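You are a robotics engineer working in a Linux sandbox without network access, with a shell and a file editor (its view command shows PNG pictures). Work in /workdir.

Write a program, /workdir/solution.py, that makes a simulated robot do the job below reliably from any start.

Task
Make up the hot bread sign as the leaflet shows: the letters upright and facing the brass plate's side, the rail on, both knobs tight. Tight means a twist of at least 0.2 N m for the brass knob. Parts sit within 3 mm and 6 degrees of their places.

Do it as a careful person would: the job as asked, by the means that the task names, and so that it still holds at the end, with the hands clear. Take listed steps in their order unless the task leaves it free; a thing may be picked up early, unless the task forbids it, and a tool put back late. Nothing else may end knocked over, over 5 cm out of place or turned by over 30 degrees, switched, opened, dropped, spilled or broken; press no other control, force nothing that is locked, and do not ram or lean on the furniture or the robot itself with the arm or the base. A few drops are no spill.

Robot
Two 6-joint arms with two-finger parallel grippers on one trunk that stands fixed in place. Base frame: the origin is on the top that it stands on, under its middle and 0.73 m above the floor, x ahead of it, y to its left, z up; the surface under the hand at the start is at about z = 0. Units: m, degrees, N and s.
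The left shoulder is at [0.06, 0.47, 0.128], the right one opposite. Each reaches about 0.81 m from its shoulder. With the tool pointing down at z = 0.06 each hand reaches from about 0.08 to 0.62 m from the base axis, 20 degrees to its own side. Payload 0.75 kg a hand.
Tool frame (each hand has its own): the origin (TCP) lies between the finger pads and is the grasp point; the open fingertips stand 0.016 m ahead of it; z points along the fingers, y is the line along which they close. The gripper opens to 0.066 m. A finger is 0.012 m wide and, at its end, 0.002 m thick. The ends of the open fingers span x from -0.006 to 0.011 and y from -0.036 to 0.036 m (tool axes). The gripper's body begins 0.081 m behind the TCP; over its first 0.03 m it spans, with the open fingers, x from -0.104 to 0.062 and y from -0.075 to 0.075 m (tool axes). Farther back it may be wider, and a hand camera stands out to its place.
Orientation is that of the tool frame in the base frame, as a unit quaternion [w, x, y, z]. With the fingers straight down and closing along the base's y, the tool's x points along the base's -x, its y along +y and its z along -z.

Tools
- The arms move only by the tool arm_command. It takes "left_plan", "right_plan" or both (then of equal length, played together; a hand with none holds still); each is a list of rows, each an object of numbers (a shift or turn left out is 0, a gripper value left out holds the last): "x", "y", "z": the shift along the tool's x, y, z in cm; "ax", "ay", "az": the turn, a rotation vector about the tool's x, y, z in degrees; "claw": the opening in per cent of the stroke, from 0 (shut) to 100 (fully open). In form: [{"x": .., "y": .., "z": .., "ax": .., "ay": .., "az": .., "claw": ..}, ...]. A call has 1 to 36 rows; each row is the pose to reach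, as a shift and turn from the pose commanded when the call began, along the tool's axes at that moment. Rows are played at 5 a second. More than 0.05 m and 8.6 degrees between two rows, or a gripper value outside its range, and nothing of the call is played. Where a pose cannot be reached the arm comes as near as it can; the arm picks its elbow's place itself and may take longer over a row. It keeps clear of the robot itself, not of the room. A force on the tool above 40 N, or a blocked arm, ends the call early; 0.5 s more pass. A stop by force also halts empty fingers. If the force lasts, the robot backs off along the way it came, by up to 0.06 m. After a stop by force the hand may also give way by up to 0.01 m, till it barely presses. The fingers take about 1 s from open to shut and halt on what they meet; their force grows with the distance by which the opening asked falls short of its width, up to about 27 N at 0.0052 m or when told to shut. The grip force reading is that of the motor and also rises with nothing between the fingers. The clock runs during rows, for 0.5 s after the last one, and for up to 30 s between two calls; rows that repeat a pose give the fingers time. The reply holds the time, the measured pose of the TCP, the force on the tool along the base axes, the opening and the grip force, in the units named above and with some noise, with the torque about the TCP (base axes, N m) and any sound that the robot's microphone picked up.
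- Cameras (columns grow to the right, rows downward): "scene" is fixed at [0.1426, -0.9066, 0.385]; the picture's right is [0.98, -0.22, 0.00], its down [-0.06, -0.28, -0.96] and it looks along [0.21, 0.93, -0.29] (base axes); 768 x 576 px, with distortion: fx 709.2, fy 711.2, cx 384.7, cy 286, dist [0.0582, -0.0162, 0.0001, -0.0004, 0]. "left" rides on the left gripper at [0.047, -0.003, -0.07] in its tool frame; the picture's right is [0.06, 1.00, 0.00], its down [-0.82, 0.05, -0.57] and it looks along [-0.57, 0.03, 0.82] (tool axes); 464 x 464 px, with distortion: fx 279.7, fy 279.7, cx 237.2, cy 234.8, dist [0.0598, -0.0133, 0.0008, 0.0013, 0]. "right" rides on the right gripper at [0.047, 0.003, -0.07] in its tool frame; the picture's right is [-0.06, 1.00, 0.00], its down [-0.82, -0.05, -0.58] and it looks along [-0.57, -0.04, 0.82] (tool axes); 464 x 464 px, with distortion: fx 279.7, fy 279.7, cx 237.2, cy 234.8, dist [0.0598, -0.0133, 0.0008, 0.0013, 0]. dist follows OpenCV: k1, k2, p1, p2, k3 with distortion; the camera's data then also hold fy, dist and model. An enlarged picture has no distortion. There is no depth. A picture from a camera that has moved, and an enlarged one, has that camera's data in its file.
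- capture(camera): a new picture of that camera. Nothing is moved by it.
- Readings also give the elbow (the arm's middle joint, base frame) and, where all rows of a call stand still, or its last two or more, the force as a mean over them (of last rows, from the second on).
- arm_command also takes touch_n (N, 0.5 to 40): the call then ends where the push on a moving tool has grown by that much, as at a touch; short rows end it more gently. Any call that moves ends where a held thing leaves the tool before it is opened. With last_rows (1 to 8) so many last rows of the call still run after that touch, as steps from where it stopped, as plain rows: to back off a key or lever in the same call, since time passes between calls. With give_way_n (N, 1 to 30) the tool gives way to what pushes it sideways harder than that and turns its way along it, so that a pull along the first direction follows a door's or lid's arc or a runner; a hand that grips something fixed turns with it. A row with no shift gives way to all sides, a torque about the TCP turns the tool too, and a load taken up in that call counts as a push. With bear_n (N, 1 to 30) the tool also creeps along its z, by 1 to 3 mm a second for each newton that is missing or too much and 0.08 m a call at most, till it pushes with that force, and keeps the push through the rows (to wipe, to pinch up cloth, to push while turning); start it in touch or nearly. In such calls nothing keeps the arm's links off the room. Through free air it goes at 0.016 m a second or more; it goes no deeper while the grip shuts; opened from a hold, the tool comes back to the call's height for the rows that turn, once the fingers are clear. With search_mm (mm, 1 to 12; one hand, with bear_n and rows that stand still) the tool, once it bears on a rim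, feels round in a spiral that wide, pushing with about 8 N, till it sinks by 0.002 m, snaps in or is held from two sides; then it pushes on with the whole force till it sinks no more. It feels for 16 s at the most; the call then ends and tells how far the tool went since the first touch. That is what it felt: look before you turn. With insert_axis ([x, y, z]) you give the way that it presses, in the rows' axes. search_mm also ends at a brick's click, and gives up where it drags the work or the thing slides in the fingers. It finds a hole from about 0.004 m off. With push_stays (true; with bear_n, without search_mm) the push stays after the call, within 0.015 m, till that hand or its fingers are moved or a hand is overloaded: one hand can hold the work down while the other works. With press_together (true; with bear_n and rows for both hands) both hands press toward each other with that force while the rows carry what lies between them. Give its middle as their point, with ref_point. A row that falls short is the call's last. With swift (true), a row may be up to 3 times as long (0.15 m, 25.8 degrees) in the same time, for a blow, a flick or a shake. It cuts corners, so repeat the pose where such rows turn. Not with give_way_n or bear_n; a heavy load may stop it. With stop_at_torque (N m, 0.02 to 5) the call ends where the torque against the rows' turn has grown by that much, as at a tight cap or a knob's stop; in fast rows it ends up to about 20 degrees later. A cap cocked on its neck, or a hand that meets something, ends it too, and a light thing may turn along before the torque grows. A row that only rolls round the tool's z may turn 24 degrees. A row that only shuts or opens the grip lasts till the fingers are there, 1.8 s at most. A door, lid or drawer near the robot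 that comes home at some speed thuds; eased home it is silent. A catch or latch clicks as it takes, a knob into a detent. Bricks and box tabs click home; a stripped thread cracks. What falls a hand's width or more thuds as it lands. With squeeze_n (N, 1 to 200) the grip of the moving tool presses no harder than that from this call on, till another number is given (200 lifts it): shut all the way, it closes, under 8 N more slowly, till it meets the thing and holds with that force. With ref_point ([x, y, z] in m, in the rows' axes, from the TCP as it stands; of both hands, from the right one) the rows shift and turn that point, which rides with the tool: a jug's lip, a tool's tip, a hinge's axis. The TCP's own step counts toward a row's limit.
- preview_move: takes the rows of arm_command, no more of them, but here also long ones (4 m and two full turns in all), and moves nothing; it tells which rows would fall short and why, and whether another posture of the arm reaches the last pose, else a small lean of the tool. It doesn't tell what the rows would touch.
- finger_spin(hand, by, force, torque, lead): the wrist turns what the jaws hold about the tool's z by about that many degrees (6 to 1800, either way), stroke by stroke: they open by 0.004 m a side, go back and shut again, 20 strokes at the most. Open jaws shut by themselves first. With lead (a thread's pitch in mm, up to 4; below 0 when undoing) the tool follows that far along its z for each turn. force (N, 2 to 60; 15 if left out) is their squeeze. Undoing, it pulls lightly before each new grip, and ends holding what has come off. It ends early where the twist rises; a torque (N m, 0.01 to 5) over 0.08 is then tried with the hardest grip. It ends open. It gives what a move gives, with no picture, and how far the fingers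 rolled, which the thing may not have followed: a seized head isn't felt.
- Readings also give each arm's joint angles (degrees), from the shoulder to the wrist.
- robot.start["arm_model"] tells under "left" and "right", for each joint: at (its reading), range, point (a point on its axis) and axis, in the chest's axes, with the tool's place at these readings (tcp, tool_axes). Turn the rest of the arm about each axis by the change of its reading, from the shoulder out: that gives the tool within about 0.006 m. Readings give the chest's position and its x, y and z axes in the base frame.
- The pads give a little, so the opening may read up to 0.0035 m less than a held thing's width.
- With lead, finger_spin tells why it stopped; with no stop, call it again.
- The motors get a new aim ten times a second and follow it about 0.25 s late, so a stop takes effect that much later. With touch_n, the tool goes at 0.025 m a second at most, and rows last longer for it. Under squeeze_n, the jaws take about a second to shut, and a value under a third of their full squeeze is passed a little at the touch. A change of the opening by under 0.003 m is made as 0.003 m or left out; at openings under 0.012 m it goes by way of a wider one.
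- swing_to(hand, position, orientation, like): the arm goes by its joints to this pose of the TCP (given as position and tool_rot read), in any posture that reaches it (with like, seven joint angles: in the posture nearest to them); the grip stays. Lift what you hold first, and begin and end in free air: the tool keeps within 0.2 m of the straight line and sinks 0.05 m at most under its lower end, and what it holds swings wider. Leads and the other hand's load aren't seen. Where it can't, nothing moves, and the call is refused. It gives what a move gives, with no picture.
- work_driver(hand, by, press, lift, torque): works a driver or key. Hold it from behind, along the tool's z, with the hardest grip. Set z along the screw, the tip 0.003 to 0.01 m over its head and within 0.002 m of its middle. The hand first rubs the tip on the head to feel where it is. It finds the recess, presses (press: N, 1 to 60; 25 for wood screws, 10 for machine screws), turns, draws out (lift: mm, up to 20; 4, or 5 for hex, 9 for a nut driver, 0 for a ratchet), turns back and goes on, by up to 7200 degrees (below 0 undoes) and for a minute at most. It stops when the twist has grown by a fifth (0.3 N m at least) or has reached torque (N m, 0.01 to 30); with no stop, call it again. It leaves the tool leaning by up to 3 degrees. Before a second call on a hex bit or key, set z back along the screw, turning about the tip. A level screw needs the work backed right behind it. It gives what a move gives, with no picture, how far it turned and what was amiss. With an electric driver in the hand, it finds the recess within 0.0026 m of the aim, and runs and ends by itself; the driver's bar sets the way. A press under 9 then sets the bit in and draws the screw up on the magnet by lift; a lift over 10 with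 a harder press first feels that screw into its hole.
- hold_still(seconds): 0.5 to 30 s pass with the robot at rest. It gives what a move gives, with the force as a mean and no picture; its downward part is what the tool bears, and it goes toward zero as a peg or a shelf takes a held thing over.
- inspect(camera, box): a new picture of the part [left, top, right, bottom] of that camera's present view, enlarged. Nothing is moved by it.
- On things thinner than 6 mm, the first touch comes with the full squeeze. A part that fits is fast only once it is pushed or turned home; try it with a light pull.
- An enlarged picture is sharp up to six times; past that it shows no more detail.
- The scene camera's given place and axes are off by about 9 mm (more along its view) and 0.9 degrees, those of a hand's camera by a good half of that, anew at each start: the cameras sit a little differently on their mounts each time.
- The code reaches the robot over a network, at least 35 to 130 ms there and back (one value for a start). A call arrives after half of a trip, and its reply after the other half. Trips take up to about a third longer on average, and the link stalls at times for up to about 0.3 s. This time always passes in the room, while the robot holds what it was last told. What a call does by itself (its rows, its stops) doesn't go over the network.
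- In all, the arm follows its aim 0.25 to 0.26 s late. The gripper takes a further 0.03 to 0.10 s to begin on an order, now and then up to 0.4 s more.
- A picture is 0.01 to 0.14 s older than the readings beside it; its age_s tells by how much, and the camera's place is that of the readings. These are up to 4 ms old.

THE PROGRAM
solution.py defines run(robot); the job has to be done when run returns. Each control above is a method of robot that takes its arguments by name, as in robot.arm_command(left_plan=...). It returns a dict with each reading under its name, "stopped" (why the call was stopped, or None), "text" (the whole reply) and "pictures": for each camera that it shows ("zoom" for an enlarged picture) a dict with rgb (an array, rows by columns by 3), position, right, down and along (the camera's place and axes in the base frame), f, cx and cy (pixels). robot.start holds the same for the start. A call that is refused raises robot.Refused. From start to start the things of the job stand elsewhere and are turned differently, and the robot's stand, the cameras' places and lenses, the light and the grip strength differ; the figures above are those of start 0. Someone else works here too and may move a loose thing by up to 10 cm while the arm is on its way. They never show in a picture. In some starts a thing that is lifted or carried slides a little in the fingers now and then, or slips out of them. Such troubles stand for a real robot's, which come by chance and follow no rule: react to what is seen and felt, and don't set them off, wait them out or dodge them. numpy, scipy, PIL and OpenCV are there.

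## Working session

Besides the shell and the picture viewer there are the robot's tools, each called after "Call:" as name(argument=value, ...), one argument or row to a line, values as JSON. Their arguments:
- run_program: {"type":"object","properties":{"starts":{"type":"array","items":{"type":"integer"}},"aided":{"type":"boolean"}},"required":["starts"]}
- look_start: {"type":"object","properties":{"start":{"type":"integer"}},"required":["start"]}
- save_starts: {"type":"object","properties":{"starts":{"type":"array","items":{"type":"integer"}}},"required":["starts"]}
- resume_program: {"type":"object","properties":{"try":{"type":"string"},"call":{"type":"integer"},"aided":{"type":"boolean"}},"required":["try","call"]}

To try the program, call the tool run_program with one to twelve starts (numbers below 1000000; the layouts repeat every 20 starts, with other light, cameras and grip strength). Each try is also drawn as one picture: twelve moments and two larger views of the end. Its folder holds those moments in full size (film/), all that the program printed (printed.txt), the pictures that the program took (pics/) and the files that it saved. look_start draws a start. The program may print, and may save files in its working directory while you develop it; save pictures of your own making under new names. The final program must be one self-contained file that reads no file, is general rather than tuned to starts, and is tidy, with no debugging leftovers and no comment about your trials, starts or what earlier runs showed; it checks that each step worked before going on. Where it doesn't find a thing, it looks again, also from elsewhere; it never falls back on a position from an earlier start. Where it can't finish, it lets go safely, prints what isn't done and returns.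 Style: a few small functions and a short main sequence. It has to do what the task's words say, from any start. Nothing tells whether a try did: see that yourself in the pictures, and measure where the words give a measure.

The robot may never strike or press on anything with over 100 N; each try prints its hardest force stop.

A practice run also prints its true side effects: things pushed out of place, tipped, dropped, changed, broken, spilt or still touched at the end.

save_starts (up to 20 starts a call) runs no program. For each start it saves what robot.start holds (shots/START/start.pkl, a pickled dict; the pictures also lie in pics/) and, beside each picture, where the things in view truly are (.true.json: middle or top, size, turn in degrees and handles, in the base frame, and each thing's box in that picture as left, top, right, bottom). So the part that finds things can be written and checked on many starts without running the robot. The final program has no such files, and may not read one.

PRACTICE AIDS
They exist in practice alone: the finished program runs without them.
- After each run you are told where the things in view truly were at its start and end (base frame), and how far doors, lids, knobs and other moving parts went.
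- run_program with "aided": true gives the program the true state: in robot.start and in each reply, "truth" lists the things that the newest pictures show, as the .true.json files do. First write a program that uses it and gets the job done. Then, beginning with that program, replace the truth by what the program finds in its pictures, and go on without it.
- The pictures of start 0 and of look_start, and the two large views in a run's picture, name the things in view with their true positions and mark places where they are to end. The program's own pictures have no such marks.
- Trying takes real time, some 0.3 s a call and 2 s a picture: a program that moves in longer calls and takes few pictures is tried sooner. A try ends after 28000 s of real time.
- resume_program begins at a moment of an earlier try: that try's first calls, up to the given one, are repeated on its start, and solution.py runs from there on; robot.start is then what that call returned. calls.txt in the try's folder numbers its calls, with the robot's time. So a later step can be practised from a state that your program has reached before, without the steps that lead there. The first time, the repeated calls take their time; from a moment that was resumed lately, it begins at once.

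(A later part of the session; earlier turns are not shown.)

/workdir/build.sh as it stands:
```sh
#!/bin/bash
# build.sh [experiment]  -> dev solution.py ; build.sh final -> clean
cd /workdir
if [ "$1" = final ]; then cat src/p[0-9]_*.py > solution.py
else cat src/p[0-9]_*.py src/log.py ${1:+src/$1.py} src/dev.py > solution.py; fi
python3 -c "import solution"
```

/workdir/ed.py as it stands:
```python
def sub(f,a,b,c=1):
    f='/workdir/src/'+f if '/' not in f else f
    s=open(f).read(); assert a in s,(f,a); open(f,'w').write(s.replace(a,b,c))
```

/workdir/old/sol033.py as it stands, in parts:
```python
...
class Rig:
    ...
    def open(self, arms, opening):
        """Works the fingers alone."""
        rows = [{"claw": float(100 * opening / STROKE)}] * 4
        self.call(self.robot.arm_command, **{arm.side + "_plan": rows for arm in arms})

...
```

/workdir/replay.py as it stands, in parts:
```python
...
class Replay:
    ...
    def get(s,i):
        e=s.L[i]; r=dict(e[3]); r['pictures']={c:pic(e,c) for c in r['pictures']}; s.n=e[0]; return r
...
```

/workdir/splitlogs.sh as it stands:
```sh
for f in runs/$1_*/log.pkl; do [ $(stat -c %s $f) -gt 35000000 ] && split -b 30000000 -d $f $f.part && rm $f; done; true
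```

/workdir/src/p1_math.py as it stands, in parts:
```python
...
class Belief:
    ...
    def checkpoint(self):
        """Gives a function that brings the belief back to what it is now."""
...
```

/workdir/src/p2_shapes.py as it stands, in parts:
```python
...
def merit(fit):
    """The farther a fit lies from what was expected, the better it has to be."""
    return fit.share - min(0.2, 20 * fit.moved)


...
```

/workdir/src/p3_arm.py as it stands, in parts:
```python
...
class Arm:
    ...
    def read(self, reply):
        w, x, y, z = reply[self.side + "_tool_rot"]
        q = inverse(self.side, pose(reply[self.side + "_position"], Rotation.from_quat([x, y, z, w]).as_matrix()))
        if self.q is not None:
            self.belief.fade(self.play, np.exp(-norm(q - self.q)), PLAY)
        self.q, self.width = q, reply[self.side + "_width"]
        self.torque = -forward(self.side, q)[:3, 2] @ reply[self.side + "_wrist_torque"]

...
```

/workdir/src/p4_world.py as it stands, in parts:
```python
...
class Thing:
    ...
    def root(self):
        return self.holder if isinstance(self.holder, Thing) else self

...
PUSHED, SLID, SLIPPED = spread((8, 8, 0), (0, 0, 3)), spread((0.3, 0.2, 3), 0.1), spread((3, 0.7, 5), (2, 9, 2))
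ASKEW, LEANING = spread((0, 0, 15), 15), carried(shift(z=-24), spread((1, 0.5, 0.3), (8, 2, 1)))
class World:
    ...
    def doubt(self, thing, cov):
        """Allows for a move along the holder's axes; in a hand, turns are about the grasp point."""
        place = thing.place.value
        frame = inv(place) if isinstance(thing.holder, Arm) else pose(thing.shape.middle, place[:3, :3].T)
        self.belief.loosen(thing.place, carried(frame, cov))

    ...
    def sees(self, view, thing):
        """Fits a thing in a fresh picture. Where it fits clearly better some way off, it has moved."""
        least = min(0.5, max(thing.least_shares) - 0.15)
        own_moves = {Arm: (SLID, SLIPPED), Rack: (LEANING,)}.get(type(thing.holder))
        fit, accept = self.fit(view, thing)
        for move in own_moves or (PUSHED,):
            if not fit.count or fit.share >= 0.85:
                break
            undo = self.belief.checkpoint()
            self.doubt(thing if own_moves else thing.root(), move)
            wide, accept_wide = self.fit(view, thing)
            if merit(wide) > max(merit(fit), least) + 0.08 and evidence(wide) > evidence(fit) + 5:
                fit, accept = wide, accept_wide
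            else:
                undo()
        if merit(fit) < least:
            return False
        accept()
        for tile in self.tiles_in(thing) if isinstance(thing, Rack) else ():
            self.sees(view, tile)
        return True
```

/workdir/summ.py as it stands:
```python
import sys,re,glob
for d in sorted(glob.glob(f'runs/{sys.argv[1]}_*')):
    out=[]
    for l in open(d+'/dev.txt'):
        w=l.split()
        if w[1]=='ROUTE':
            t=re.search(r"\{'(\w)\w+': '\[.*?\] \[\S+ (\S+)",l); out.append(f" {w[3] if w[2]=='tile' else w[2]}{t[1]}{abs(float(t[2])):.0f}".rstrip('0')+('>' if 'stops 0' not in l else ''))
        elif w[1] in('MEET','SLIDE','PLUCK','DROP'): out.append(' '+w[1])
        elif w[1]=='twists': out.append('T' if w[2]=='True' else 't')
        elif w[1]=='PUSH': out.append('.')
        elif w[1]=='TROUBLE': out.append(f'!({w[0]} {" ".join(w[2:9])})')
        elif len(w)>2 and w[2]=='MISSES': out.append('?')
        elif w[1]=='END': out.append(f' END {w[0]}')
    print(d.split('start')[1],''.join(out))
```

Call:
run_program(
  starts=[515,777777,513,8815,47231,2026,511,707,710,717,706,702],
)

```text
start 515: the program ran to its end; ended at 1235 s after 1013 calls; force stops 0; side effects: none; picture: runs/061_start515/film.png
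truly, at the start (base frame, m): sign base middle [0.256, -0.005, 0.048], turned -94.0 degrees; letter e tile middle [0.202, 0.439, 0.035], turned -105.0 degrees; letter q tile middle [0.19, 0.395, 0.035], turned -105.0 degrees; letter t tile middle [0.26, 0.423, 0.055], turned -105.0 degrees; letter n tile middle [0.247, 0.379, 0.055], turned -105.0 degrees; letter u tile middle [0.194, -0.322, 0.035], turned -68.0 degrees; letter p tile middle [0.211, -0.364, 0.035], turned -68.0 degrees; letter o tile middle [0.25, -0.3, 0.055], turned -68.0 degrees; letter e tile middle [0.267, -0.342, 0.055], turned -68.0 degrees; accented letter a tile middle [0.284, -0.385, 0.055], turned -68.0 degrees; sign rail middle [0.405, -0.036, 0.026], turned -90.0 degrees; brass knob middle [0.547, 0.297, 0.013], turned -4.0 degrees; brass knob middle [0.47, -0.346, 0.013], turned -41.0 degrees; letter block middle [0.24, -0.353, 0.018], turned -68.0 degrees; letter r tile middle [0.228, -0.407, 0.035], turned -68.0 degrees; letter block middle [0.219, 0.387, 0.018], turned -105.0 degrees
truly, at the end (base frame, m): sign base middle [0.254, -0.005, 0.048], turned -95.0 degrees; letter e tile middle [0.242, -0.159, 0.045], turned -95.0 degrees; letter q tile middle [0.256, 0.02, 0.045], turned -95.0 degrees; letter t tile middle [0.245, -0.124, 0.045], turned -95.0 degrees; letter n tile middle [0.248, -0.088, 0.045], turned -94.0 degrees; letter u tile middle [0.253, -0.015, 0.045], turned -94.0 degrees; letter p tile middle [0.267, 0.15, 0.045], turned -95.0 degrees; letter o tile middle [0.261, 0.078, 0.045], turned -94.0 degrees; letter e tile middle [0.251, -0.051, 0.045], turned -95.0 degrees; accented letter a tile middle [0.264, 0.114, 0.045], turned -94.0 degrees; sign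 rail middle [0.254, -0.005, 0.077], turned -95.0 degrees; brass knob middle [0.27, 0.187, 0.098], turned 38.0 degrees; brass knob middle [0.239, -0.196, 0.098], turned -26.0 degrees; letter r tile middle [0.228, -0.407, 0.035], turned -69.0 degrees; letter f tile middle [0.235, 0.334, 0.055], turned -105.0 degrees; letter block middle [0.219, 0.387, 0.018], turned -105.0 degrees

start 777777: the program ran to its end; ended at 1344 s after 1070 calls; force stops 0; side effects: none; picture: runs/061_start777777/film.png
truly, at the start (base frame, m): sign base middle [0.203, 0.032, 0.048], turned -83.0 degrees; letter e tile middle [0.212, 0.414, 0.035], turned -105.0 degrees; letter q tile middle [0.201, 0.37, 0.035], turned -105.0 degrees; letter t tile middle [0.271, 0.399, 0.055], turned -105.0 degrees; letter n tile middle [0.259, 0.354, 0.055], turned -105.0 degrees; letter u tile middle [0.146, -0.256, 0.035], turned -78.0 degrees; letter p tile middle [0.156, -0.301, 0.035], turned -78.0 degrees; letter o tile middle [0.205, -0.244, 0.055], turned -78.0 degrees; letter e tile middle [0.215, -0.288, 0.055], turned -78.0 degrees; accented letter a tile middle [0.224, -0.333, 0.055], turned -78.0 degrees; sign rail middle [0.34, 0.044, 0.008], turned 86.0 degrees; brass knob middle [0.513, 0.404, 0.013], turned 160.0 degrees; brass knob middle [0.522, -0.35, 0.013], turned -44.0 degrees; rail rest middle [0.392, 0.076, 0.009], turned -94.0 degrees; leaflet middle [0.586, 0.078, 0.133], turned -79.0 degrees; letter block middle [0.186, -0.295, 0.018], turned -78.0 degrees
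truly, at the end (base frame, m): sign base middle [0.202, 0.031, 0.048], turned -84.0 degrees; letter e tile middle [0.219, -0.123, 0.045], turned -84.0 degrees; letter q tile middle [0.199, 0.055, 0.045], turned -83.0 degrees; letter t tile middle [0.215, -0.088, 0.045], turned -84.0 degrees; letter n tile middle [0.211, -0.052, 0.045], turned -83.0 degrees; letter u tile middle [0.203, 0.02, 0.045], turned -83.0 degrees; letter p tile middle [0.184, 0.185, 0.045], turned -83.0 degrees; letter o tile middle [0.192, 0.113, 0.045], turned -84.0 degrees; letter e tile middle [0.207, -0.016, 0.045], turned -84.0 degrees; accented letter a tile middle [0.188, 0.149, 0.045], turned -84.0 degrees; sign rail middle [0.202, 0.031, 0.078], turned 96.0 degrees; brass knob middle [0.18, 0.222, 0.098], turned 2.0 degrees; brass knob middle [0.223, -0.16, 0.098], turned 67.0 degrees; letter f tile middle [0.248, 0.31, 0.055], turned -105.0 degrees; letter r tile middle [0.167, -0.345, 0.035], turned -78.0 degrees; letter block middle [0.232, 0.362, 0.018], turned -105.0 degrees

start 513: the program ran to its end; ended at 1275 s after 1011 calls; force stops 0; side effects: none; picture: runs/061_start513/film.png
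truly, at the start (base frame, m): sign base middle [0.271, -0.029, 0.048], turned -96.0 degrees; letter e tile middle [0.243, 0.362, 0.035], turned -75.0 degrees; letter q tile middle [0.255, 0.318, 0.035], turned -75.0 degrees; letter t tile middle [0.301, 0.378, 0.055], turned -75.0 degrees; letter n tile middle [0.313, 0.334, 0.055], turned -75.0 degrees; letter u tile middle [0.254, -0.306, 0.035], turned -86.0 degrees; letter p tile middle [0.258, -0.352, 0.035], turned -86.0 degrees; letter o tile middle [0.314, -0.301, 0.055], turned -86.0 degrees; letter e tile middle [0.318, -0.347, 0.055], turned -86.0 degrees; accented letter a tile middle [0.321, -0.393, 0.055], turned -86.0 degrees; sign rail middle [0.478, -0.026, 0.026], turned -91.0 degrees; brass knob middle [0.552, 0.267, 0.013], turned -41.0 degrees; brass knob middle [0.407, -0.187, 0.013], turned -156.0 degrees; rail rest middle [0.455, 0.0, 0.009], turned -96.0 degrees; letter r tile middle [0.261, -0.397, 0.035], turned -86.0 degrees; letter block middle [0.288, -0.349, 0.018], turned -86.0 degrees
truly, at the end (base frame, m): sign base middle [0.266, -0.029, 0.048], turned -95.0 degrees; letter u tile middle [0.265, -0.04, 0.045], turned -95.0 degrees; letter p tile middle [0.28, 0.125, 0.045], turned -95.0 degrees; letter o tile middle [0.274, 0.054, 0.045], turned -96.0 degrees; letter e tile middle [0.261, -0.075, 0.045], turned -96.0 degrees; accented letter a tile middle [0.277, 0.09, 0.045], turned -95.0 degrees; sign rail middle [0.266, -0.029, 0.078], turned -95.0 degrees; brass knob middle [0.284, 0.162, 0.098], turned -61.0 degrees; brass knob middle [0.248, -0.22, 0.098], turned -113.0 degrees; letter f tile middle [0.325, 0.289, 0.055], turned -75.0 degrees; letter r tile middle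 [0.261, -0.398, 0.035], turned -86.0 degrees; letter block middle [0.284, 0.326, 0.018], turned -75.0 degrees; letter a tile middle [0.267, 0.273, 0.035], turned -75.0 degrees; letter block middle [0.288, -0.349, 0.018], turned -86.0 degrees

start 8815: the program ran to its end; ended at 1228 s after 997 calls; force stops 0; side effects: none; picture: runs/061_start8815/film.png
truly, at the start (base frame, m): sign base middle [0.256, -0.005, 0.048], turned -94.0 degrees; letter e tile middle [0.202, 0.439, 0.035], turned -105.0 degrees; letter q tile middle [0.19, 0.395, 0.035], turned -105.0 degrees; letter t tile middle [0.26, 0.423, 0.055], turned -105.0 degrees; letter n tile middle [0.248, 0.379, 0.055], turned -105.0 degrees; letter u tile middle [0.194, -0.322, 0.035], turned -69.0 degrees; letter p tile middle [0.211, -0.364, 0.035], turned -69.0 degrees; letter o tile middle [0.25, -0.3, 0.055], turned -69.0 degrees; letter e tile middle [0.267, -0.342, 0.055], turned -69.0 degrees; accented letter a tile middle [0.284, -0.385, 0.055], turned -69.0 degrees; sign rail middle [0.405, -0.036, 0.026], turned -90.0 degrees; brass knob middle [0.547, 0.297, 0.013], turned -4.0 degrees; brass knob middle [0.47, -0.346, 0.013], turned -41.0 degrees; letter r tile middle [0.228, -0.407, 0.035], turned -69.0 degrees; letter f tile middle [0.235, 0.334, 0.055], turned -105.0 degrees; letter block middle [0.239, -0.353, 0.018], turned -69.0 degrees
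truly, at the end (base frame, m): sign base middle [0.255, -0.005, 0.048], turned -95.0 degrees; letter u tile middle [0.254, -0.015, 0.045], turned -94.0 degrees; letter p tile middle [0.266, 0.15, 0.045], turned -94.0 degrees; letter o tile middle [0.261, 0.078, 0.045], turned -94.0 degrees; letter e tile middle [0.251, -0.051, 0.045], turned -94.0 degrees; accented letter a tile middle [0.264, 0.114, 0.045], turned -94.0 degrees; sign rail middle [0.255, -0.005, 0.077], turned -95.0 degrees; brass knob middle [0.27, 0.187, 0.098], turned -30.0 degrees; brass knob middle [0.239, -0.196, 0.098], turned -94.0 degrees; letter r tile middle [0.228, -0.407, 0.035], turned -69.0 degrees; letter f tile middle [0.236, 0.334, 0.055], turned -106.0 degrees; letter block middle [0.22, 0.386, 0.018], turned -106.0 degrees; letter a tile middle [0.178, 0.35, 0.035], turned -106.0 degrees; letter block middle [0.241, -0.353, 0.018], turned -69.0 degrees

start 47231: the program ran to its end; ended at 1277 s after 1049 calls; force stops 0; side effects: none; picture: runs/061_start47231/film.png
truly, at the start (base frame, m): sign base middle [0.227, 0.121, 0.048], turned -87.0 degrees; letter e tile middle [0.215, 0.541, 0.035], turned -79.0 degrees; letter q tile middle [0.224, 0.496, 0.035], turned -79.0 degrees; letter n tile middle [0.283, 0.507, 0.055], turned -79.0 degrees; letter u tile middle [0.194, -0.157, 0.035], turned -100.0 degrees; letter p tile middle [0.186, -0.202, 0.035], turned -100.0 degrees; letter o tile middle [0.253, -0.167, 0.055], turned -100.0 degrees; letter e tile middle [0.245, -0.212, 0.055], turned -100.0 degrees; accented letter a tile middle [0.237, -0.258, 0.055], turned -100.0 degrees; sign rail middle [0.351, 0.103, 0.026], turned 94.0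 degrees; brass knob middle [0.001, 0.143, 0.013], turned -117.0 degrees; brass knob middle [0.357, -0.248, 0.013], turned 91.0 degrees; rail rest middle [0.358, 0.122, 0.009], turned -86.0 degrees; letter block middle [0.216, -0.207, 0.018], turned -100.0 degrees; letter r tile middle [0.178, -0.248, 0.035], turned -100.0 degrees; leaflet middle [0.54, 0.02, 0.133], turned -96.0 degrees
truly, at the end (base frame, m): sign base middle [0.225, 0.122, 0.048], turned -87.0 degrees; letter e tile middle [0.233, -0.033, 0.045], turned -87.0 degrees; letter q tile middle [0.223, 0.147, 0.045], turned -87.0 degrees; letter t tile middle [0.231, 0.003, 0.045], turned -87.0 degrees; letter n tile middle [0.229, 0.039, 0.045], turned -87.0 degrees; letter u tile middle [0.225, 0.111, 0.045], turned -87.0 degrees; letter p tile middle [0.216, 0.277, 0.045], turned -87.0 degrees; letter o tile middle [0.22, 0.204, 0.045], turned -87.0 degrees; letter e tile middle [0.227, 0.075, 0.045], turned -87.0 degrees; accented letter a tile middle [0.218, 0.241, 0.045], turned -86.0 degrees; sign rail middle [0.225, 0.121, 0.078], turned 93.0 degrees; brass knob middle [0.214, 0.314, 0.098], turned -179.0 degrees; brass knob middle [0.236, -0.07, 0.098], turned 44.0 degrees; letter f tile middle [0.292, 0.462, 0.055], turned -79.0 degrees; letter a tile middle [0.233, 0.451, 0.035], turned -79.0 degrees; letter block middle [0.254, 0.502, 0.018], turned -79.0 degrees

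start 2026: the program ran to its end; ended at 1317 s after 1022 calls; force stops 0; side effects: none; picture: runs/061_start2026/film.png
truly, at the start (base frame, m): sign base middle [0.331, -0.004, 0.048], turned -91.0 degrees; letter e tile middle [0.213, 0.376, 0.035], turned -74.0 degrees; letter q tile middle [0.226, 0.332, 0.035], turned -74.0 degrees; letter t tile middle [0.271, 0.393, 0.055], turned -74.0 degrees; letter n tile middle [0.284, 0.349, 0.055], turned -74.0 degrees; letter u tile middle [0.22, -0.342, 0.035], turned -104.0 degrees; letter p tile middle [0.209, -0.387, 0.035], turned -104.0 degrees; letter o tile middle [0.278, -0.357, 0.055], turned -104.0 degrees; letter e tile middle [0.267, -0.402, 0.055], turned -104.0 degrees; accented letter a tile middle [0.256, -0.446, 0.055], turned -104.0 degrees; sign rail middle [0.429, -0.025, 0.026], turned -87.0 degrees; brass knob middle [0.143, -0.003, 0.013], turned -7.0 degrees; brass knob middle [0.45, -0.362, 0.013], turned -107.0 degrees; letter block middle [0.238, -0.394, 0.018], turned -104.0 degrees; letter r tile middle [0.198, -0.432, 0.035], turned -104.0 degrees; letter f tile middle [0.297, 0.304, 0.055], turned -74.0 degrees
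truly, at the end (base frame, m): sign base middle [0.328, -0.005, 0.048], turned -91.0 degrees; letter e tile middle [0.325, -0.16, 0.045], turned -91.0 degrees; letter q tile middle [0.328, 0.02, 0.045], turned -91.0 degrees; letter t tile middle [0.325, -0.124, 0.045], turned -91.0 degrees; letter n tile middle [0.326, -0.088, 0.045], turned -91.0 degrees; letter u tile middle [0.327, -0.015, 0.045], turned -91.0 degrees; letter p tile middle [0.33, 0.15, 0.045], turned -91.0 degrees; letter o tile middle [0.329, 0.078, 0.045], turned -91.0 degrees; letter e tile middle [0.327, -0.052, 0.045], turned -91.0 degrees; accented letter a tile middle [0.329, 0.114, 0.045], turned -91.0 degrees; sign rail middle [0.327, -0.005, 0.077], turned -91.0 degrees; brass knob middle [0.331, 0.187, 0.098], turned -79.0 degrees; brass knob middle [0.325, -0.197, 0.098], turned -123.0 degrees; letter r tile middle [0.198, -0.431, 0.035], turned -104.0 degrees; letter block middle [0.238, -0.394, 0.018], turned -104.0 degrees; letter f tile middle [0.297, 0.304, 0.055], turned -74.0 degrees

start 511: the program ran to its end; ended at 1412 s after 1093 calls; force stops 0; side effects: none; picture: runs/061_start511/film.png
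truly, at the start (base frame, m): sign base middle [0.227, 0.121, 0.048], turned -87.0 degrees; letter e tile middle [0.215, 0.541, 0.035], turned -79.0 degrees; letter q tile middle [0.224, 0.496, 0.035], turned -79.0 degrees; letter t tile middle [0.274, 0.553, 0.055], turned -79.0 degrees; letter n tile middle [0.283, 0.507, 0.055], turned -79.0 degrees; letter u tile middle [0.194, -0.157, 0.035], turned -100.0 degrees; letter p tile middle [0.186, -0.202, 0.035], turned -100.0 degrees; letter o tile middle [0.253, -0.167, 0.055], turned -100.0 degrees; letter e tile middle [0.245, -0.212, 0.055], turned -100.0 degrees; accented letter a tile middle [0.237, -0.258, 0.055], turned -100.0 degrees; sign rail middle [0.351, 0.103, 0.026], turned 94.0 degrees; brass knob middle [0.001, 0.143, 0.013], turned -117.0 degrees; brass knob middle [0.357, -0.248, 0.013], turned 91.0 degrees; rail rest middle [0.358, 0.122, 0.009], turned -86.0 degrees; letter block middle [0.216, -0.207, 0.018], turned -100.0 degrees; leaflet middle [0.54, 0.02, 0.133], turned -96.0 degrees
truly, at the end (base frame, m): sign base middle [0.226, 0.121, 0.048], turned -87.0 degrees; letter e tile middle [0.233, -0.034, 0.045], turned -87.0 degrees; letter q tile middle [0.224, 0.146, 0.045], turned -87.0 degrees; letter t tile middle [0.232, 0.002, 0.045], turned -87.0 degrees; letter n tile middle [0.229, 0.038, 0.045], turned -87.0 degrees; letter u tile middle [0.226, 0.11, 0.045], turned -88.0 degrees; letter p tile middle [0.217, 0.276, 0.045], turned -87.0 degrees; letter e tile middle [0.228, 0.074, 0.045], turned -87.0 degrees; sign rail middle [0.226, 0.121, 0.077], turned 93.0 degrees; brass knob middle [0.215, 0.313, 0.098], turned 170.0 degrees; brass knob middle [0.236, -0.071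, 0.098], turned -141.0 degrees; letter f tile middle [0.293, 0.462, 0.055], turned -79.0 degrees; letter a tile middle [0.234, 0.451, 0.035], turned -79.0 degrees; letter block middle [0.255, 0.502, 0.018], turned -79.0 degrees; letter r tile middle [0.178, -0.248, 0.035], turned -100.0 degrees; letter block middle [0.216, -0.208, 0.018], turned -100.0 degrees
Setback: the arm fell short: stopped in row 5 (right hand): the held thing left the tool; the commanded pose is now the measured one

start 707: the program ran to its end; ended at 1602 s after 1146 calls; force stops 0; side effects: none; picture: runs/061_start707/film.png
truly, at the start (base frame, m): sign base middle [0.191, 0.096, 0.048], turned -85.0 degrees; letter e tile middle [0.223, 0.487, 0.035], turned -93.0 degrees; letter q tile middle [0.22, 0.441, 0.035], turned -93.0 degrees; letter t tile middle [0.283, 0.483, 0.055], turned -93.0 degrees; letter n tile middle [0.28, 0.437, 0.055], turned -93.0 degrees; letter u tile middle [0.199, -0.216, 0.035], turned -67.0 degrees; letter p tile middle [0.217, -0.258, 0.035], turned -67.0 degrees; letter o tile middle [0.254, -0.193, 0.055], turned -67.0 degrees; letter e tile middle [0.272, -0.235, 0.055], turned -67.0 degrees; accented letter a tile middle [0.29, -0.277, 0.055], turned -67.0 degrees; sign rail middle [0.311, 0.1, 0.026], turned -85.0 degrees; brass knob middle [0.454, -0.234, 0.013], turned 153.0 degrees; letter block middle [0.245, -0.246, 0.018], turned -67.0 degrees; letter r tile middle [0.235, -0.301, 0.035], turned -67.0 degrees; rail rest middle [0.311, 0.1, 0.009], turned -85.0 degrees; leaflet middle [0.571, 0.117, 0.133], turned -78.0 degrees
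truly, at the end (base frame, m): sign base middle [0.189, 0.096, 0.048], turned -85.0 degrees; letter e tile middle [0.203, -0.059, 0.045], turned -85.0 degrees; letter q tile middle [0.187, 0.121, 0.045], turned -85.0 degrees; letter t tile middle [0.2, -0.023, 0.045], turned -85.0 degrees; letter n tile middle [0.196, 0.013, 0.045], turned -85.0 degrees; letter u tile middle [0.19, 0.085, 0.045], turned -85.0 degrees; letter p tile middle [0.175, 0.25, 0.045], turned -85.0 degrees; letter o tile middle [0.182, 0.178, 0.045], turned -85.0 degrees; letter e tile middle [0.193, 0.05, 0.045], turned -85.0 degrees; accented letter a tile middle [0.179, 0.215, 0.045], turned -85.0 degrees; sign rail middle [0.19, 0.096, 0.078], turned -85.0 degrees; brass knob middle [0.172, 0.287, 0.099], turned 100.0 degrees; brass knob middle [0.206, -0.095, 0.098], turned 142.0 degrees; letter f tile middle [0.277, 0.391, 0.055], turned -94.0 degrees; letter a tile middle [0.218, 0.395, 0.035], turned -94.0 degrees; letter block middle [0.251, 0.439, 0.018], turned -94.0 degrees
Setback: the arm fell short: stopped in row 7 (left hand): the held thing left the tool; the commanded pose is now the measured one
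Setback: the arm fell short: stopped in row 5 (left hand): the held thing left the tool; the commanded pose is now the measured one
Setback: the base is no longer where it was

start 710: the program ran to its end; ended at 1483 s after 1097 calls; force stops 0; side effects: none; picture: runs/061_start710/film.png
truly, at the start (base frame, m): sign base middle [0.21, 0.089, 0.048], turned 85.0 degrees; letter e tile middle [0.231, 0.483, 0.035], turned -106.0 degrees; letter q tile middle [0.219, 0.439, 0.035], turned -106.0 degrees; letter t tile middle [0.289, 0.467, 0.055], turned -106.0 degrees; letter n tile middle [0.276, 0.423, 0.055], turned -106.0 degrees; letter u tile middle [0.107, -0.211, 0.035], turned -103.0 degrees; letter p tile middle [0.097, -0.256, 0.035], turned -103.0 degrees; letter o tile middle [0.165, -0.225, 0.055], turned -103.0 degrees; letter e tile middle [0.155, -0.27, 0.055], turned -103.0 degrees; accented letter a tile middle [0.145, -0.315, 0.055], turned -103.0 degrees; sign rail middle [0.415, 0.058, 0.013], turned -95.0 degrees; brass knob middle [0.253, -0.33, 0.013], turned 149.0 degrees; rail rest middle [0.346, 0.068, 0.009], turned -89.0 degrees; leaflet middle [0.555, 0.131, 0.133], turned -88.0 degrees; letter block middle [0.126, -0.263, 0.018], turned -103.0 degrees; letter r tile middle [0.086, -0.301, 0.035], turned -103.0 degrees
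truly, at the end (base frame, m): sign base middle [0.209, 0.089, 0.048], turned 86.0 degrees; letter e tile middle [0.213, 0.137, 0.045], turned 86.0 degrees; letter q tile middle [0.207, 0.065, 0.045], turned 86.0 degrees; letter t tile middle [0.218, 0.208, 0.045], turned 86.0 degrees; letter n tile middle [0.215, 0.172, 0.045], turned 86.0 degrees; letter u tile middle [0.21, 0.101, 0.045], turned 86.0 degrees; letter p tile middle [0.198, -0.065, 0.045], turned 86.0 degrees; letter o tile middle [0.203, 0.007, 0.045], turned 86.0 degrees; letter e tile middle [0.221, 0.244, 0.045], turned 86.0 degrees; accented letter a tile middle [0.2, -0.03, 0.045], turned 86.0 degrees; sign rail middle [0.209, 0.09, 0.078], turned -94.0 degrees; brass knob middle [0.223, 0.281, 0.098], turned 110.0 degrees; brass knob middle [0.194, -0.102, 0.098], turned 94.0 degrees; letter f tile middle [0.264, 0.379, 0.055], turned -106.0 degrees; letter a tile middle [0.206, 0.395, 0.035], turned -106.0 degrees; letter block middle [0.248, 0.431, 0.018], turned -106.0 degrees
Setback: the knob is no longer where it was

start 717: the program ran to its end; ended at 1267 s after 993 calls; force stops 0; side effects: none; picture: runs/061_start717/film.png
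truly, at the start (base frame, m): sign base middle [0.203, 0.032, 0.048], turned -83.0 degrees; letter e tile middle [0.212, 0.414, 0.035], turned -105.0 degrees; letter q tile middle [0.201, 0.37, 0.035], turned -105.0 degrees; letter t tile middle [0.27, 0.399, 0.055], turned -105.0 degrees; letter n tile middle [0.259, 0.355, 0.055], turned -105.0 degrees; letter u tile middle [0.146, -0.256, 0.035], turned -78.0 degrees; letter p tile middle [0.156, -0.301, 0.035], turned -78.0 degrees; letter o tile middle [0.205, -0.243, 0.055], turned -78.0 degrees; letter e tile middle [0.215, -0.288, 0.055], turned -78.0 degrees; accented letter a tile middle [0.224, -0.333, 0.055], turned -78.0 degrees; sign rail middle [0.34, 0.044, 0.008], turned 86.0 degrees; brass knob middle [0.513, 0.404, 0.013], turned 160.0 degrees; brass knob middle [0.522, -0.35, 0.013], turned -44.0 degrees; rail rest middle [0.392, 0.076, 0.009], turned -94.0 degrees; leaflet middle [0.585, 0.078, 0.133], turned -79.0 degrees; letter block middle [0.186, -0.295, 0.018], turned -78.0 degrees
truly, at the end (base frame, m): sign base middle [0.201, 0.031, 0.048], turned -83.0 degrees; letter e tile middle [0.219, -0.123, 0.045], turned -83.0 degrees; letter q tile middle [0.198, 0.055, 0.045], turned -83.0 degrees; letter t tile middle [0.215, -0.087, 0.045], turned -83.0 degrees; letter n tile middle [0.211, -0.052, 0.045], turned -83.0 degrees; letter u tile middle [0.202, 0.02, 0.045], turned -83.0 degrees; letter p tile middle [0.183, 0.185, 0.045], turned -84.0 degrees; letter o tile middle [0.191, 0.113, 0.045], turned -83.0 degrees; letter e tile middle [0.206, -0.015, 0.045], turned -83.0 degrees; accented letter a tile middle [0.187, 0.149, 0.045], turned -84.0 degrees; sign rail middle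 [0.201, 0.031, 0.077], turned 97.0 degrees; brass knob middle [0.179, 0.222, 0.098], turned 90.0 degrees; brass knob middle [0.224, -0.16, 0.098], turned 5.0 degrees; letter f tile middle [0.248, 0.31, 0.055], turned -105.0 degrees; letter block middle [0.231, 0.362, 0.018], turned -105.0 degrees; letter r tile middle [0.166, -0.346, 0.035], turned -78.0 degrees
Setback: the rail is no longer where it was

start 706: the program ran to its end; ended at 1409 s after 1136 calls; force stops 0; side effects: none; picture: runs/061_start706/film.png
truly, at the start (base frame, m): sign base middle [0.331, -0.004, 0.048], turned -91.0 degrees; letter e tile middle [0.213, 0.376, 0.035], turned -74.0 degrees; letter q tile middle [0.226, 0.332, 0.035], turned -74.0 degrees; letter t tile middle [0.27, 0.393, 0.055], turned -74.0 degrees; letter n tile middle [0.283, 0.349, 0.055], turned -74.0 degrees; letter u tile middle [0.22, -0.342, 0.035], turned -104.0 degrees; letter p tile middle [0.209, -0.387, 0.035], turned -104.0 degrees; letter o tile middle [0.278, -0.357, 0.055], turned -104.0 degrees; letter e tile middle [0.267, -0.402, 0.055], turned -104.0 degrees; accented letter a tile middle [0.256, -0.446, 0.055], turned -104.0 degrees; sign rail middle [0.429, -0.025, 0.026], turned -87.0 degrees; brass knob middle [0.143, -0.003, 0.013], turned -7.0 degrees; brass knob middle [0.45, -0.362, 0.013], turned -107.0 degrees; letter f tile middle [0.296, 0.305, 0.055], turned -74.0 degrees; letter block middle [0.255, 0.34, 0.018], turned -74.0 degrees; letter a tile middle [0.239, 0.288, 0.035], turned -74.0 degrees
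truly, at the end (base frame, m): sign base middle [0.328, -0.003, 0.048], turned -91.0 degrees; letter e tile middle [0.325, -0.158, 0.045], turned -91.0 degrees; letter q tile middle [0.328, 0.021, 0.045], turned -91.0 degrees; letter t tile middle [0.326, -0.122, 0.045], turned -91.0 degrees; letter n tile middle [0.326, -0.086, 0.045], turned -91.0 degrees; letter u tile middle [0.327, -0.014, 0.045], turned -91.0 degrees; letter p tile middle [0.329, 0.152, 0.045], turned -91.0 degrees; letter o tile middle [0.328, 0.08, 0.045], turned -91.0 degrees; letter e tile middle [0.327, -0.05, 0.045], turned -91.0 degrees; accented letter a tile middle [0.329, 0.116, 0.045], turned -90.0 degrees; sign rail middle [0.328, -0.002, 0.078], turned -91.0 degrees; brass knob middle [0.33, 0.189, 0.098], turned -79.0 degrees; brass knob middle [0.325, -0.195, 0.098], turned -91.0 degrees; letter r tile middle [0.198, -0.431, 0.035], turned -104.0 degrees; letter block middle [0.239, -0.394, 0.018], turned -104.0 degrees; letter f tile middle [0.298, 0.304, 0.055], turned -74.0 degrees

start 702: the program ran to its end; ended at 1144 s after 924 calls; force stops 0; side effects: none; picture: runs/061_start702/film.png
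truly, at the start (base frame, m): sign base middle [0.25, 0.021, 0.048], turned 73.0 degrees; letter e tile middle [0.307, 0.442, 0.035], turned -79.0 degrees; letter q tile middle [0.316, 0.397, 0.035], turned -79.0 degrees; letter t tile middle [0.366, 0.453, 0.055], turned -79.0 degrees; letter n tile middle [0.375, 0.408, 0.055], turned -79.0 degrees; letter u tile middle [0.376, -0.315, 0.035], turned -53.0 degrees; letter p tile middle [0.403, -0.352, 0.035], turned -53.0 degrees; letter o tile middle [0.424, -0.279, 0.055], turned -53.0 degrees; letter e tile middle [0.451, -0.316, 0.055], turned -53.0 degrees; accented letter a tile middle [0.479, -0.353, 0.055], turned -53.0 degrees; sign rail middle [0.417, 0.07, 0.026], turned -88.0 degrees; brass knob middle [0.498, 0.157, 0.013], turned 89.0 degrees; brass knob middle [0.185, -0.422, 0.013], turned 96.0 degrees; letter block middle [0.346, 0.402, 0.018], turned -79.0 degrees; letter f tile middle [0.383, 0.362, 0.055], turned -79.0 degrees; letter a tile middle [0.324, 0.351, 0.035], turned -79.0 degrees
truly, at the end (base frame, m): sign base middle [0.25, 0.021, 0.048], turned 73.0 degrees; letter e tile middle [0.264, 0.066, 0.045], turned 73.0 degrees; letter q tile middle [0.243, -0.003, 0.045], turned 73.0 degrees; letter t tile middle [0.284, 0.135, 0.045], turned 73.0 degrees; letter n tile middle [0.274, 0.101, 0.045], turned 73.0 degrees; letter u tile middle [0.253, 0.032, 0.045], turned 73.0 degrees; letter p tile middle [0.206, -0.127, 0.045], turned 73.0 degrees; letter o tile middle [0.227, -0.058, 0.045], turned 73.0 degrees; letter e tile middle [0.295, 0.17, 0.045], turned 73.0 degrees; accented letter a tile middle [0.216, -0.093, 0.045], turned 74.0 degrees; sign rail middle [0.25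, 0.021, 0.077], turned -107.0 degrees; brass knob middle [0.305, 0.205, 0.098], turned -121.0 degrees; letter f tile middle [0.384, 0.362, 0.055], turned -79.0 degrees; letter a tile middle [0.325, 0.351, 0.035], turned -79.0 degrees; letter block middle [0.346, 0.402, 0.018], turned -79.0 degrees; letter r tile middle [0.43, -0.389, 0.035], turned -53.0 degrees
```

```bash
cd /workdir; bash splitlogs.sh 061; cat /tmp/slid.txt | grep -v " end \|Error" | cut -c6-230 | tail -n +7; python3 summ.py 061 | cut -c1-250; for d in runs/061*; do echo $d $(grep -c "recognise knob" $d/dev.txt) $(grep -m1 LETTERS $d/dev.txt | cut -d' ' -f1); done; python3 - <<'EOF'
import glob,re
for d in sorted(glob.glob('/workdir/runs/061*')):
    L=open(d+'/dev.txt').read().split('\n')
    for i,l in enumerate(L):
        if 'let go at' in l and 'PUSH' in L[i-1] and 'PUSH' in L[i-2] and float(re.findall(r'\[([^\]]*)\]',l)[0].split()[2])<10:
            j=i-1
            while 'PUSH' in L[j]: j-=1
            print(d); print('\n'.join(x[:150] for x in L[j:i+2]))
EOF
```

```text
051_start421 825 knob OLD True 0.79/45 0.94/44 d[ 0.6 -0.4 1. ] [ 0.8 1.3 -0. ] NEW True 0.79/45 0.91/45 d[ 0.2 -0.1 0.5] [1. 1.8 0. ]
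050_start418 177 tile OLD True 0.82/80 0.94/79 d[-0.3 0.6 -1.8] [ 0.6 -0.5 -0.5] NEW True 0.82/80 0.95/80 d[-0.2 0.3 -1.3] [ 0.2 -0.1 -0.2]
050_start417 187 tile OLD True 0.79/73 0.96/80 d[ 0.2 0.5 -2.1] [ 0.7 -0.9 -0.8] NEW True 0.79/73 0.94/74 d[ 0.1 0. -1.5] [ 0.1 -0.1 -0.1]
050_start417 541 tile OLD True 0.83/79 1.00/81 d[ 0.7 -0.8 -1.4] [-0.2 0.4 -2. ] NEW True 0.83/79 0.94/81 d[ 0.4 -0.3 -0.8] [ 0. 0.3 -0.4]
050_start410 190 tile OLD True 0.68/66 0.92/69 d[ 0.4 0.1 -1.2] [ 0.1 -1. -1.8] NEW True 0.68/66 0.86/67 d[ 0.1 0. -0.8] [-0. -0.1 -0.4]
050_start410 311 tile OLD True 0.77/59 1.00/61 d[-0.2 0.7 -4. ] [-0.4 0.3 0.2] NEW True 0.77/59 0.99/61 d[-0.1 0.4 -3.2] [-0.1 0.1 0. ]
050_start410 540 tile OLD True 0.78/70 0.86/80 d[ 1.9 0.5 -0.8] [-0.2 -2.6 0.4] NEW True 0.78/70 0.91/69 d[ 1.4 0.5 -2.9] [-0. -3.1 0.2]
050_start410 572 rail OLD True 0.60/97 0.96/128 d[ 1.3 -9.6 1.2] [-0.1 0.3 4.1] NEW True 0.60/97 0.90/128 d[ 1. -9.5 1.2] [-0. 0.2 3.9]
050_start409 116 tile OLD True 0.75/82 1.00/82 d[-1.4 1.1 -1.9] [ 1.6 2.2 -0.3] NEW True 0.75/82 0.97/81 d[-1.5 1. -2.1] [ 1.4 1.9 -0.3]
050_start409 153 tile OLD True 0.76/82 1.00/84 d[ 0.6 0.1 -2.7] [ 0.1 0.8 -0.1] NEW True 0.76/82 0.98/84 d[ 0.4 0.1 -3.1] [ 0.1 0.5 -0.1]
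050_start407 477 tile OLD True 0.78/77 0.99/81 d[ 0.7 0.8 -1.7] [ 0.5 -1. 1.7] NEW True 0.78/77 0.90/77 d[ 0.9 0.4 -2.2] [ 0.3 -0.6 0. ]
050_start406 128 tile OLD True 0.80/78 0.96/78 d[ 0.2 -0.7 -0.1] [-0.4 -0.1 0.6] NEW True 0.80/78 0.92/79 d[ 0.1 -0.5 -0. ] [-0.1 -0.1 0.3]
049_start402 229 tile OLD True 0.85/81 0.96/78 d[0.2 0.3 0.7] [-0.1 0.6 -1. ] NEW True 0.85/81 0.94/80 d[0.1 0.1 0.3] [-0. 0.2 -0. ]
049_start402 596 knob OLD True 0.28/44 0.93/46 d[-0.3 0. -3.8] [0. 0.9 0.1] NEW True 0.28/44 0.95/46 d[-0.3 0. -3.8] [-0. 0.9 0. ]
049_start316 336 tile OLD True 0.76/77 0.93/79 d[ 1.9 -0.2 -2.2] [-0.4 -1.1 -0.2] NEW True 0.76/77 0.91/79 d[ 1.7 -0.2 -2.5] [-0.4 -1.2 -0.1]
049_start241 478 tile OLD True 0.68/72 1.00/73 d[-1.7 0.7 -2.2] [ 0.8 2.6 -0.1] NEW True 0.68/72 0.81/71 1.00/73 d[-1.7 0.7 -2.2] [ 0.8 2.6 -0.1]
049_start241 789 knob OLD True 0.76/47 0.92/40 d[ 0.9 0.1 -0.9] [ 0.1 -0.6 -0.1] NEW True 0.76/47 0.89/47 d[ 1.6 -0.1 -2.2] [-0.2 -1.5 -0. ]
049_start187 190 tile OLD True 0.73/59 0.94/63 d[-3.9 0.3 0.4] [0.1 0.2 1.2] NEW True 0.73/59 0.87/60 d[-0.5 0.2 -2.3] [-0.5 0.5 -0.3]
049_start152 485 tile OLD True 0.80/77 0.84/76 d[ 0. 0. -0.1] [-0. 0. -0.1] NEW True 0.80/77 0.90/77 d[ 0. 0.3 -0.1] [ 0.1 0. -0.1]
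ck: the tile is no longer where it was
ck: the knob is no longer where it was
ck: the knob is no longer where it was
ck: the rail is no longer where it was
ck: the rail is no longer where it was
ck: the rail is no longer where it was
ck: the arm fell short: stopped in row 5 (left hand): the held thing left the tool; the commanded pose is now the measured one
2026  Pr>?. Pl.. Ãr>??. Ãl.. Or>??. Ol.. Ql12?.. Ur12??.. Er.. Nl>??. Nr.. Tl>????. Tr.. El>??. Er.. raill.. knobr..tttttttTT knobl..tttttttT END 1022
47231  Pr>?. Pl.. Ãr>??. Ãl.. Or>??. Ol.. Ql>. Ql.. Ur22??.. Er22.. Nl??.. Tl12?.. El>??. Er.. raill.. knobr..tttttttTT knobl..tttttttTTT END 1049
511  Pr>?. Pl.. Ãr>??. Ãl.. Or>??. Ol.. Ql>. Ql.. Ur22??.. Er22?.. Nl?.. Tl12?.. El>?. Er.. raill.. knobr!(608 the arm fell short: stopped in row)? MEET. knobr..tttttttTT knobl..tttttttTT END 1093
513  Pr>?. Pl.. Ãr22?.. Or12??.. Ql12?.. Ur??... Er.. Nl>???. Nr.. Tl>????. Tr.. El>??. Er.. raill.. knobr..tttttttTT knobl..tttttttT END 1011
515  Pr>?. Pl.. Ãr>??. Ãl.... Or22??.. Ql>. Ql.. Ur??.. Er... Nl22.. Tl>??. Tr.. El12>??. Er.. raill.. knobr..tttttttTT knobl..tttttttTT END 1013
702  Pr?.. Ãr????.. Or??... Ql?.. Ur12?.. El????.. Nl.. Tl????.. Er>?. El.. raill.. knobr2>. knobr..tttttttTT knobl..tttttttTT END 924
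706  Pr>?. Pl.. Ãr>??. Ãl.... Or>??. Ol.. Ql12?.. Ur12??.. Er.. Nl>?. Nr.. Tl>????. Tr.. El>??. Er.. raill.. knobr..tttttttTtTT knobl..ttttttttTTT END 1136
707  Pr>?. Pl.. Ãr>??. Ãl.. Or>??. Ol... Ql>. Ql.. Ur22??.. Er12.. Nl??.. Tl12??.. El12?.. raill.. knobr..tttttttTT knobl!(780 the arm fell short: stopped in row)?? MEET!(816 the arm fell short: stopped in row)??? MEET. knobr>. knobl!(923 the base is
710  Pr>?. Pr.. Ãr????.. Or>??. Ol.. Ql>?. Ql.. Ur>??. Ul.. El12???.. Nl.. Tl????.. Er>. El.. MEET?. raill.. knobr..tttttttT knobl?!(858 the knob is no longer where it)??? knobl..tttttttTT END 1097
717  Pr>?. Pl.. Ãr>??. Ãl12.. Or22??.. Ql>. Ql.. Ur??.. Er.. Nl12.. Tl22?.. El>???. Er.. raill..?!(547 the rail is no longer where it) knobr..tttttttTT knobl..tttttttTT END 993
777777  Pr>?. Pl.. Ãr>??. Ãl12.. Or22???..... Ql>. Ql... Ur??.. Er.. Nl12.. Tl22?.. El>???. Er.. raill.. knobr..tttttttTTT knobl..tttttttTT END 1070
8815  Pr>?.. Pl.. Ãr>??. Ãl.. Or22??.. Ql>. Ql.. Ur??.. Er.. Nl22.. Tl>???. Tr.. El22>??. Er.. raill.. knobr..tttttttTT knobl..tttttttT END 997
runs/061_start2026 4 102
runs/061_start47231 4 111
runs/061_start511 7 111
runs/061_start513 7 110
runs/061_start515 4 95
runs/061_start702 4 102
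runs/061_start706 4 96
runs/061_start707 11 86
runs/061_start710 13 104
runs/061_start717 4 103
runs/061_start777777 15 130
runs/061_start8815 4 95
/workdir/runs/061_start8815
117 settle 1 [array([1.21, -0.27, -0.59])]
118 PUSH [(array([-0.2 , -0.08, 0.96]), [-2.8, -6.8, 5.5])]
119 PUSH [(array([-0.74, 0.03, 2.88]), [1.9, 11.2, 18.5])]
119 let go at [7.7 -86.8 -1. ] [0.1 0.3 4. ] [(0.0083, [1.9, 11.2, 18.5])]
121 r sees tile 0.95/99 d[-1. -0.3 -0.5] [0.1 0.3 0.6] -> [179.7 0.8 -0.2] [0. 0.3 -89.3]
```

```bash
cd /workdir && pkill -f t_slid.py; python3 - <<'EOF'
from ed import sub
sub('p4_world.py','''        own_moves = {Arm: (SLID, SLIPPED), Rack: (LEANING,)}.get(type(thing.holder))
        fit, accept = self.fit(view, thing)
        for move in own_moves or (PUSHED,):
            if not fit.count or fit.share >= 0.85:
                break
            undo = self.belief.checkpoint()
            self.doubt(thing if own_moves else thing.root(), move)
            wide, accept_wide = self.fit(view, thing)
''','''        fit, accept = self.fit(view, thing)
        if fit.count and fit.share < 0.85:
            undo = self.belief.checkpoint()
            moves = {Arm: (thing, SLIPPED), Rack: (thing, LEANING)}
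            self.doubt(*moves.get(type(thing.holder), (thing.root(), PUSHED)))
            scatters = [None] + [SLID] * isinstance(thing.holder, Arm)
            wide, accept_wide = max((self.fit(view, thing, s) for s in scatters), key=lambda pair: merit(pair[0]))
''')
EOF
./build.sh; export OMP_NUM_THREADS=1 OPENBLAS_NUM_THREADS=1; nohup python3 t_slid.py > /tmp/slid.txt 2>&1 &
grep -n -B6 -A6 "TROUBLE the rail" runs/061_start717/dev.txt | cut -c1-200;  grep -n -B8 -A6 "TROUBLE the base" runs/061_start707/dev.txt | cut -c1-200; grep "recognise knob" runs/061_start777777/dev.txt; sleep 120;  cat /tmp/slid.txt | grep -v " end \|Error" | cut -c6-230
```

```text
360-541 r sees base 0.99/145 d[0. -0.5 -0. ] [-0. -0. 0.1] -> [202.7 33. 0.1] [-0. 0. -83.1]
361-542 settle 1 [array([0.09, -0.56, -0.48]), array([-0.19, 0.17, -0.41])]
362-543 PUSH [(array([0.17, -0.39, -0.17]), [1.6, 0.0, 6.4]), (array([0.21, -0.18, -0.26]), [0.9, 1.2, 6.2])]
363-544 PUSH [(array([0.07, -0.05, 1.77]), [0.2, 1.1, 12.8]), (array([-0.04, 0.06, 1.6 ]), [0.6, -0.7, 9.7])]
364-544 let go at [-0. 0.1 69.4] [0.1 -0.1 -180. ] [(0.0254, [0.2, 1.1, 12.8]), (0.0254, [0.6, -0.7, 9.7])]
365-547 l MISSES rail 0.47/195 0.52/195 -> [0. 0. 70.] [0. 0. 180.]
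366:547 TROUBLE the rail is no longer where it was
367-555 l sees base 0.90/262 d[0.5 0.3 0. ] [0. -0. -0.] -> [202.8 32.9 0.1] [-0. 0. -83.1]
368-555 SIDE rail 90 True ['0.99/152']
369-558 l sees base 0.94/291 d[-0.1 -0. -0.3] [0.1 0.1 0. ] -> [202.7 32.8 0.1] [0. 0. -83.1]
370-558 SIDE base 90 True ['0.95/289']
371-558 ROUTE knob from [520.7 -350. -0. ] [-0. -0. 1.5] stops 0 to [225.8 -157.8 91. ] [0. -0. 66.9] {'right': '[3. 0. 18.] [180. 0. 180.]'} 0.2
372-563 r sees knob 1.00/62 d[1.1 -1.2 -0.5] [-0. -0. -0.6] -> [521.6 -350.8 -0. ] [-0. -0. 0.9]
485-903 let go at [83.2 -89.3 -0.6] [0.1 0.2 53.3] [(0.0244, [0.0, 8.0, 12.2])]
486-906 r sees knob 0.78/76 0.79/76 d[-0.2 1.5 -0.8] [0. -0. -0.2] -> [105.3 1.1 -0. ] [-0. -0. -30.2]
487-906 ROUTE knob from [105.3 1.1 -0. ] [-0. -0. -30.2] stops 0 to [161.9 284.2 91. ] [-0. -0. -83.3] {'left': '[1.5 2.6 18. ] [-180. 0. -120.]'} 0.2
488-912 l sees knob 0.95/62 d[0. 0.7 -0.2] [0.1 -0. 0. ] -> [105.4 1.3 -0.1] [0. -0. -30.2]
489-914 l sees knob 0.65/78 0.72/76 d[0.1 0.7 -0.8] [-0. -0. 0.] -> [105.5 1.4 -0.1] [0. -0. -30.1]
490-915 settle 1 [array([0.33, 0.48, 0.46])]
491-918 l sees knob 0.89/44 d[0.1 0. 0.7] [0.5 -0.1 0. ] -> [3.3 -0.1 17.7] [-179.5 0.1 -120. ]
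492-923 l sees base 0.57/96 0.78/98 d[1.3 5.3 -0.2] [0. 0. -2.6] -> [189.8 92.9 0.1] [-0. -0. -85.9]
493:923 TROUBLE the base is no longer where it was
494-930 recognise base 1 False 0.81/225 [180. 220. 0.] [0. 0. -84.]
495-933 recognise base 1 True 0.92/488 [192. 88. 0.] [0. 0. -87.]
496-936 recognise base 2 True 0.92/488 0.80/191 [192.4 92.3 0.1] [-0. -0. -85.5]
497-939 settle 0 [array([0.71, 1.31, 0.04])]
498-940 l sees base 0.81/77 0.83/77 d[-0.9 -0.6 -0.5] [-0.1 -0. 0.1] -> [192.3 92.4 0. ] [-0. -0. -85.5]
499-940 l sees knob 0.76/44 0.75/44 0.75/44 d[-0. -0. 0.] [0. 0.1 -0. ] -> [3.4 -0.1 17.7] [-179.5 0.1 -120. ]
64 recognise knob 1 False 0.94/18 [504. 400. 0.] [0. 0. 0.]
64 recognise knob 1 False 0.94/18 [504. 400. 0.] [0. 0. 0.]
67 recognise knob 1 True 0.84/93 [512. 408. 0.] [0. 0. 0.]
70 recognise knob 2 True 0.84/93 0.88/80 [513. 407.7 -0. ] [0. -0. -1.1]
84 recognise knob 1 True 0.60/92 [520. -352. 0.] [0. 0. 0.]
87 recognise knob 2 False 0.60/93 0.51/80 [520. -352. 0.] [0. 0. 0.]
87 recognise knob 2 False 0.53/80 0.49/93 [524. -360. 0.] [0. 0. 0.]
90 recognise knob 1 True 0.53/85 [520. -356. 0.] [0. 0. 0.]
93 recognise knob 2 False 0.53/85 0.60/89 [520. -356. 0.] [0. 0. 0.]
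93 recognise knob 2 False 0.55/88 0.57/86 [524. -352. 0.] [0. 0. 0.]
96 recognise knob 1 True 0.78/90 [524. -348. 0.] [0. 0. 0.]
99 recognise knob 2 False 0.78/90 0.27/80 [524. -348. 0.] [0. 0. 0.]
99 recognise knob 2 False 0.54/78 0.17/90 [524. -356. 0.] [0. 0. 0.]
107 recognise knob 1 True 0.83/100 [524. -340. 0.] [0. 0. 0.]
112 recognise knob 2 True 0.83/100 0.65/80 [524.7 -353.9 -0. ] [0. -0. -1.1]
060_start515 126 tile OLD True 0.63/59 0.96/72 d[ -0.3 2.3 -12.5] [4. 0.3 0. ] NEW True 0.63/59 0.96/72 0.98/64 d[ 0.2 -0.2 -4.9] [-0. -0.4 -0.1]
```

```bash
sleep 575; cat /tmp/slid.txt | grep -c " end "
```

```text
17
```

```bash
sleep 575; cat /tmp/slid.txt | grep -c " end "
```

```text
29
```

```bash
sleep 500; cat /tmp/slid.txt | grep -c " end "; cat /tmp/slid.txt | grep " OLD " | cut -c6-230
```

```text
38
060_start515 126 tile OLD True 0.63/59 0.96/72 d[ -0.3 2.3 -12.5] [4. 0.3 0. ] NEW True 0.63/59 0.96/72 0.98/64 d[ 0.2 -0.2 -4.9] [-0. -0.4 -0.1]
051_start420 867 knob OLD True 0.80/47 0.80/56 d[-1. 1.9 1.3] [6.3 3.7 0.2] NEW True 0.80/47 0.80/56 0.95/45 d[-0.2 0.2 0.2] [0.6 0.6 0.1]
051_start405 227 tile OLD True 0.74/82 0.96/83 d[-2. 0.2 -4.5] [0.3 3.2 0.2] NEW True 0.74/82 0.96/83 0.96/84 d[-1.9 0.3 -4.4] [ 0.3 3.3 -0. ]
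050_start418 177 tile OLD True 0.82/80 0.94/79 d[-0.3 0.6 -1.8] [ 0.6 -0.5 -0.5] NEW True 0.82/80 0.94/79 0.94/79 d[-0.3 0.6 -1.8] [ 0.6 -0.5 -0.5]
050_start414 623 rail OLD True 0.78/132 0.78/131 d[-0. -0. 0.1] [-0. -0.2 -0. ] NEW True 0.78/132 0.78/131 0.88/126 d[-0.9 -0.1 0.2] [-0.2 -0.3 -0.1]
050_start413 268 tile OLD True 0.72/74 0.99/81 d[ 0.9 -1. -9.2] [-0.6 -0.8 -0.2] NEW True 0.72/74 0.99/81 0.87/82 d[-2.6 -1. -0.9] [-0.8 2.6 1.3]
050_start410 540 tile OLD True 0.78/70 0.86/80 d[ 1.9 0.5 -0.8] [-0.2 -2.6 0.4] NEW True 0.78/70 0.86/80 0.93/71 d[ 1.4 0.4 -3.1] [-0.1 -3.2 0.3]
050_start406 126 tile OLD True 0.73/79 0.85/78 d[ 0.2 0.3 -1. ] [-0. 1.1 -1.1] NEW True 0.73/79 0.85/78 0.91/78 d[ 0.3 -0.1 -1. ] [0.1 1. 0.5]
049_start401 754 knob OLD True 0.83/41 1.00/45 d[ 2.2 -1. -2.3] [-2.4 -6.1 0. ] NEW True 0.83/41 1.00/45 1.00/33 d[ 0.2 0. -1.1] [ 0. -0.4 0. ]
049_start152 485 tile OLD True 0.80/77 0.84/76 d[ 0. 0. -0.1] [-0. 0. -0.1] NEW True 0.80/77 0.84/76 0.92/77 d[ 0.1 0.3 -0.3] [ 0.2 0.1 -0.3]
```

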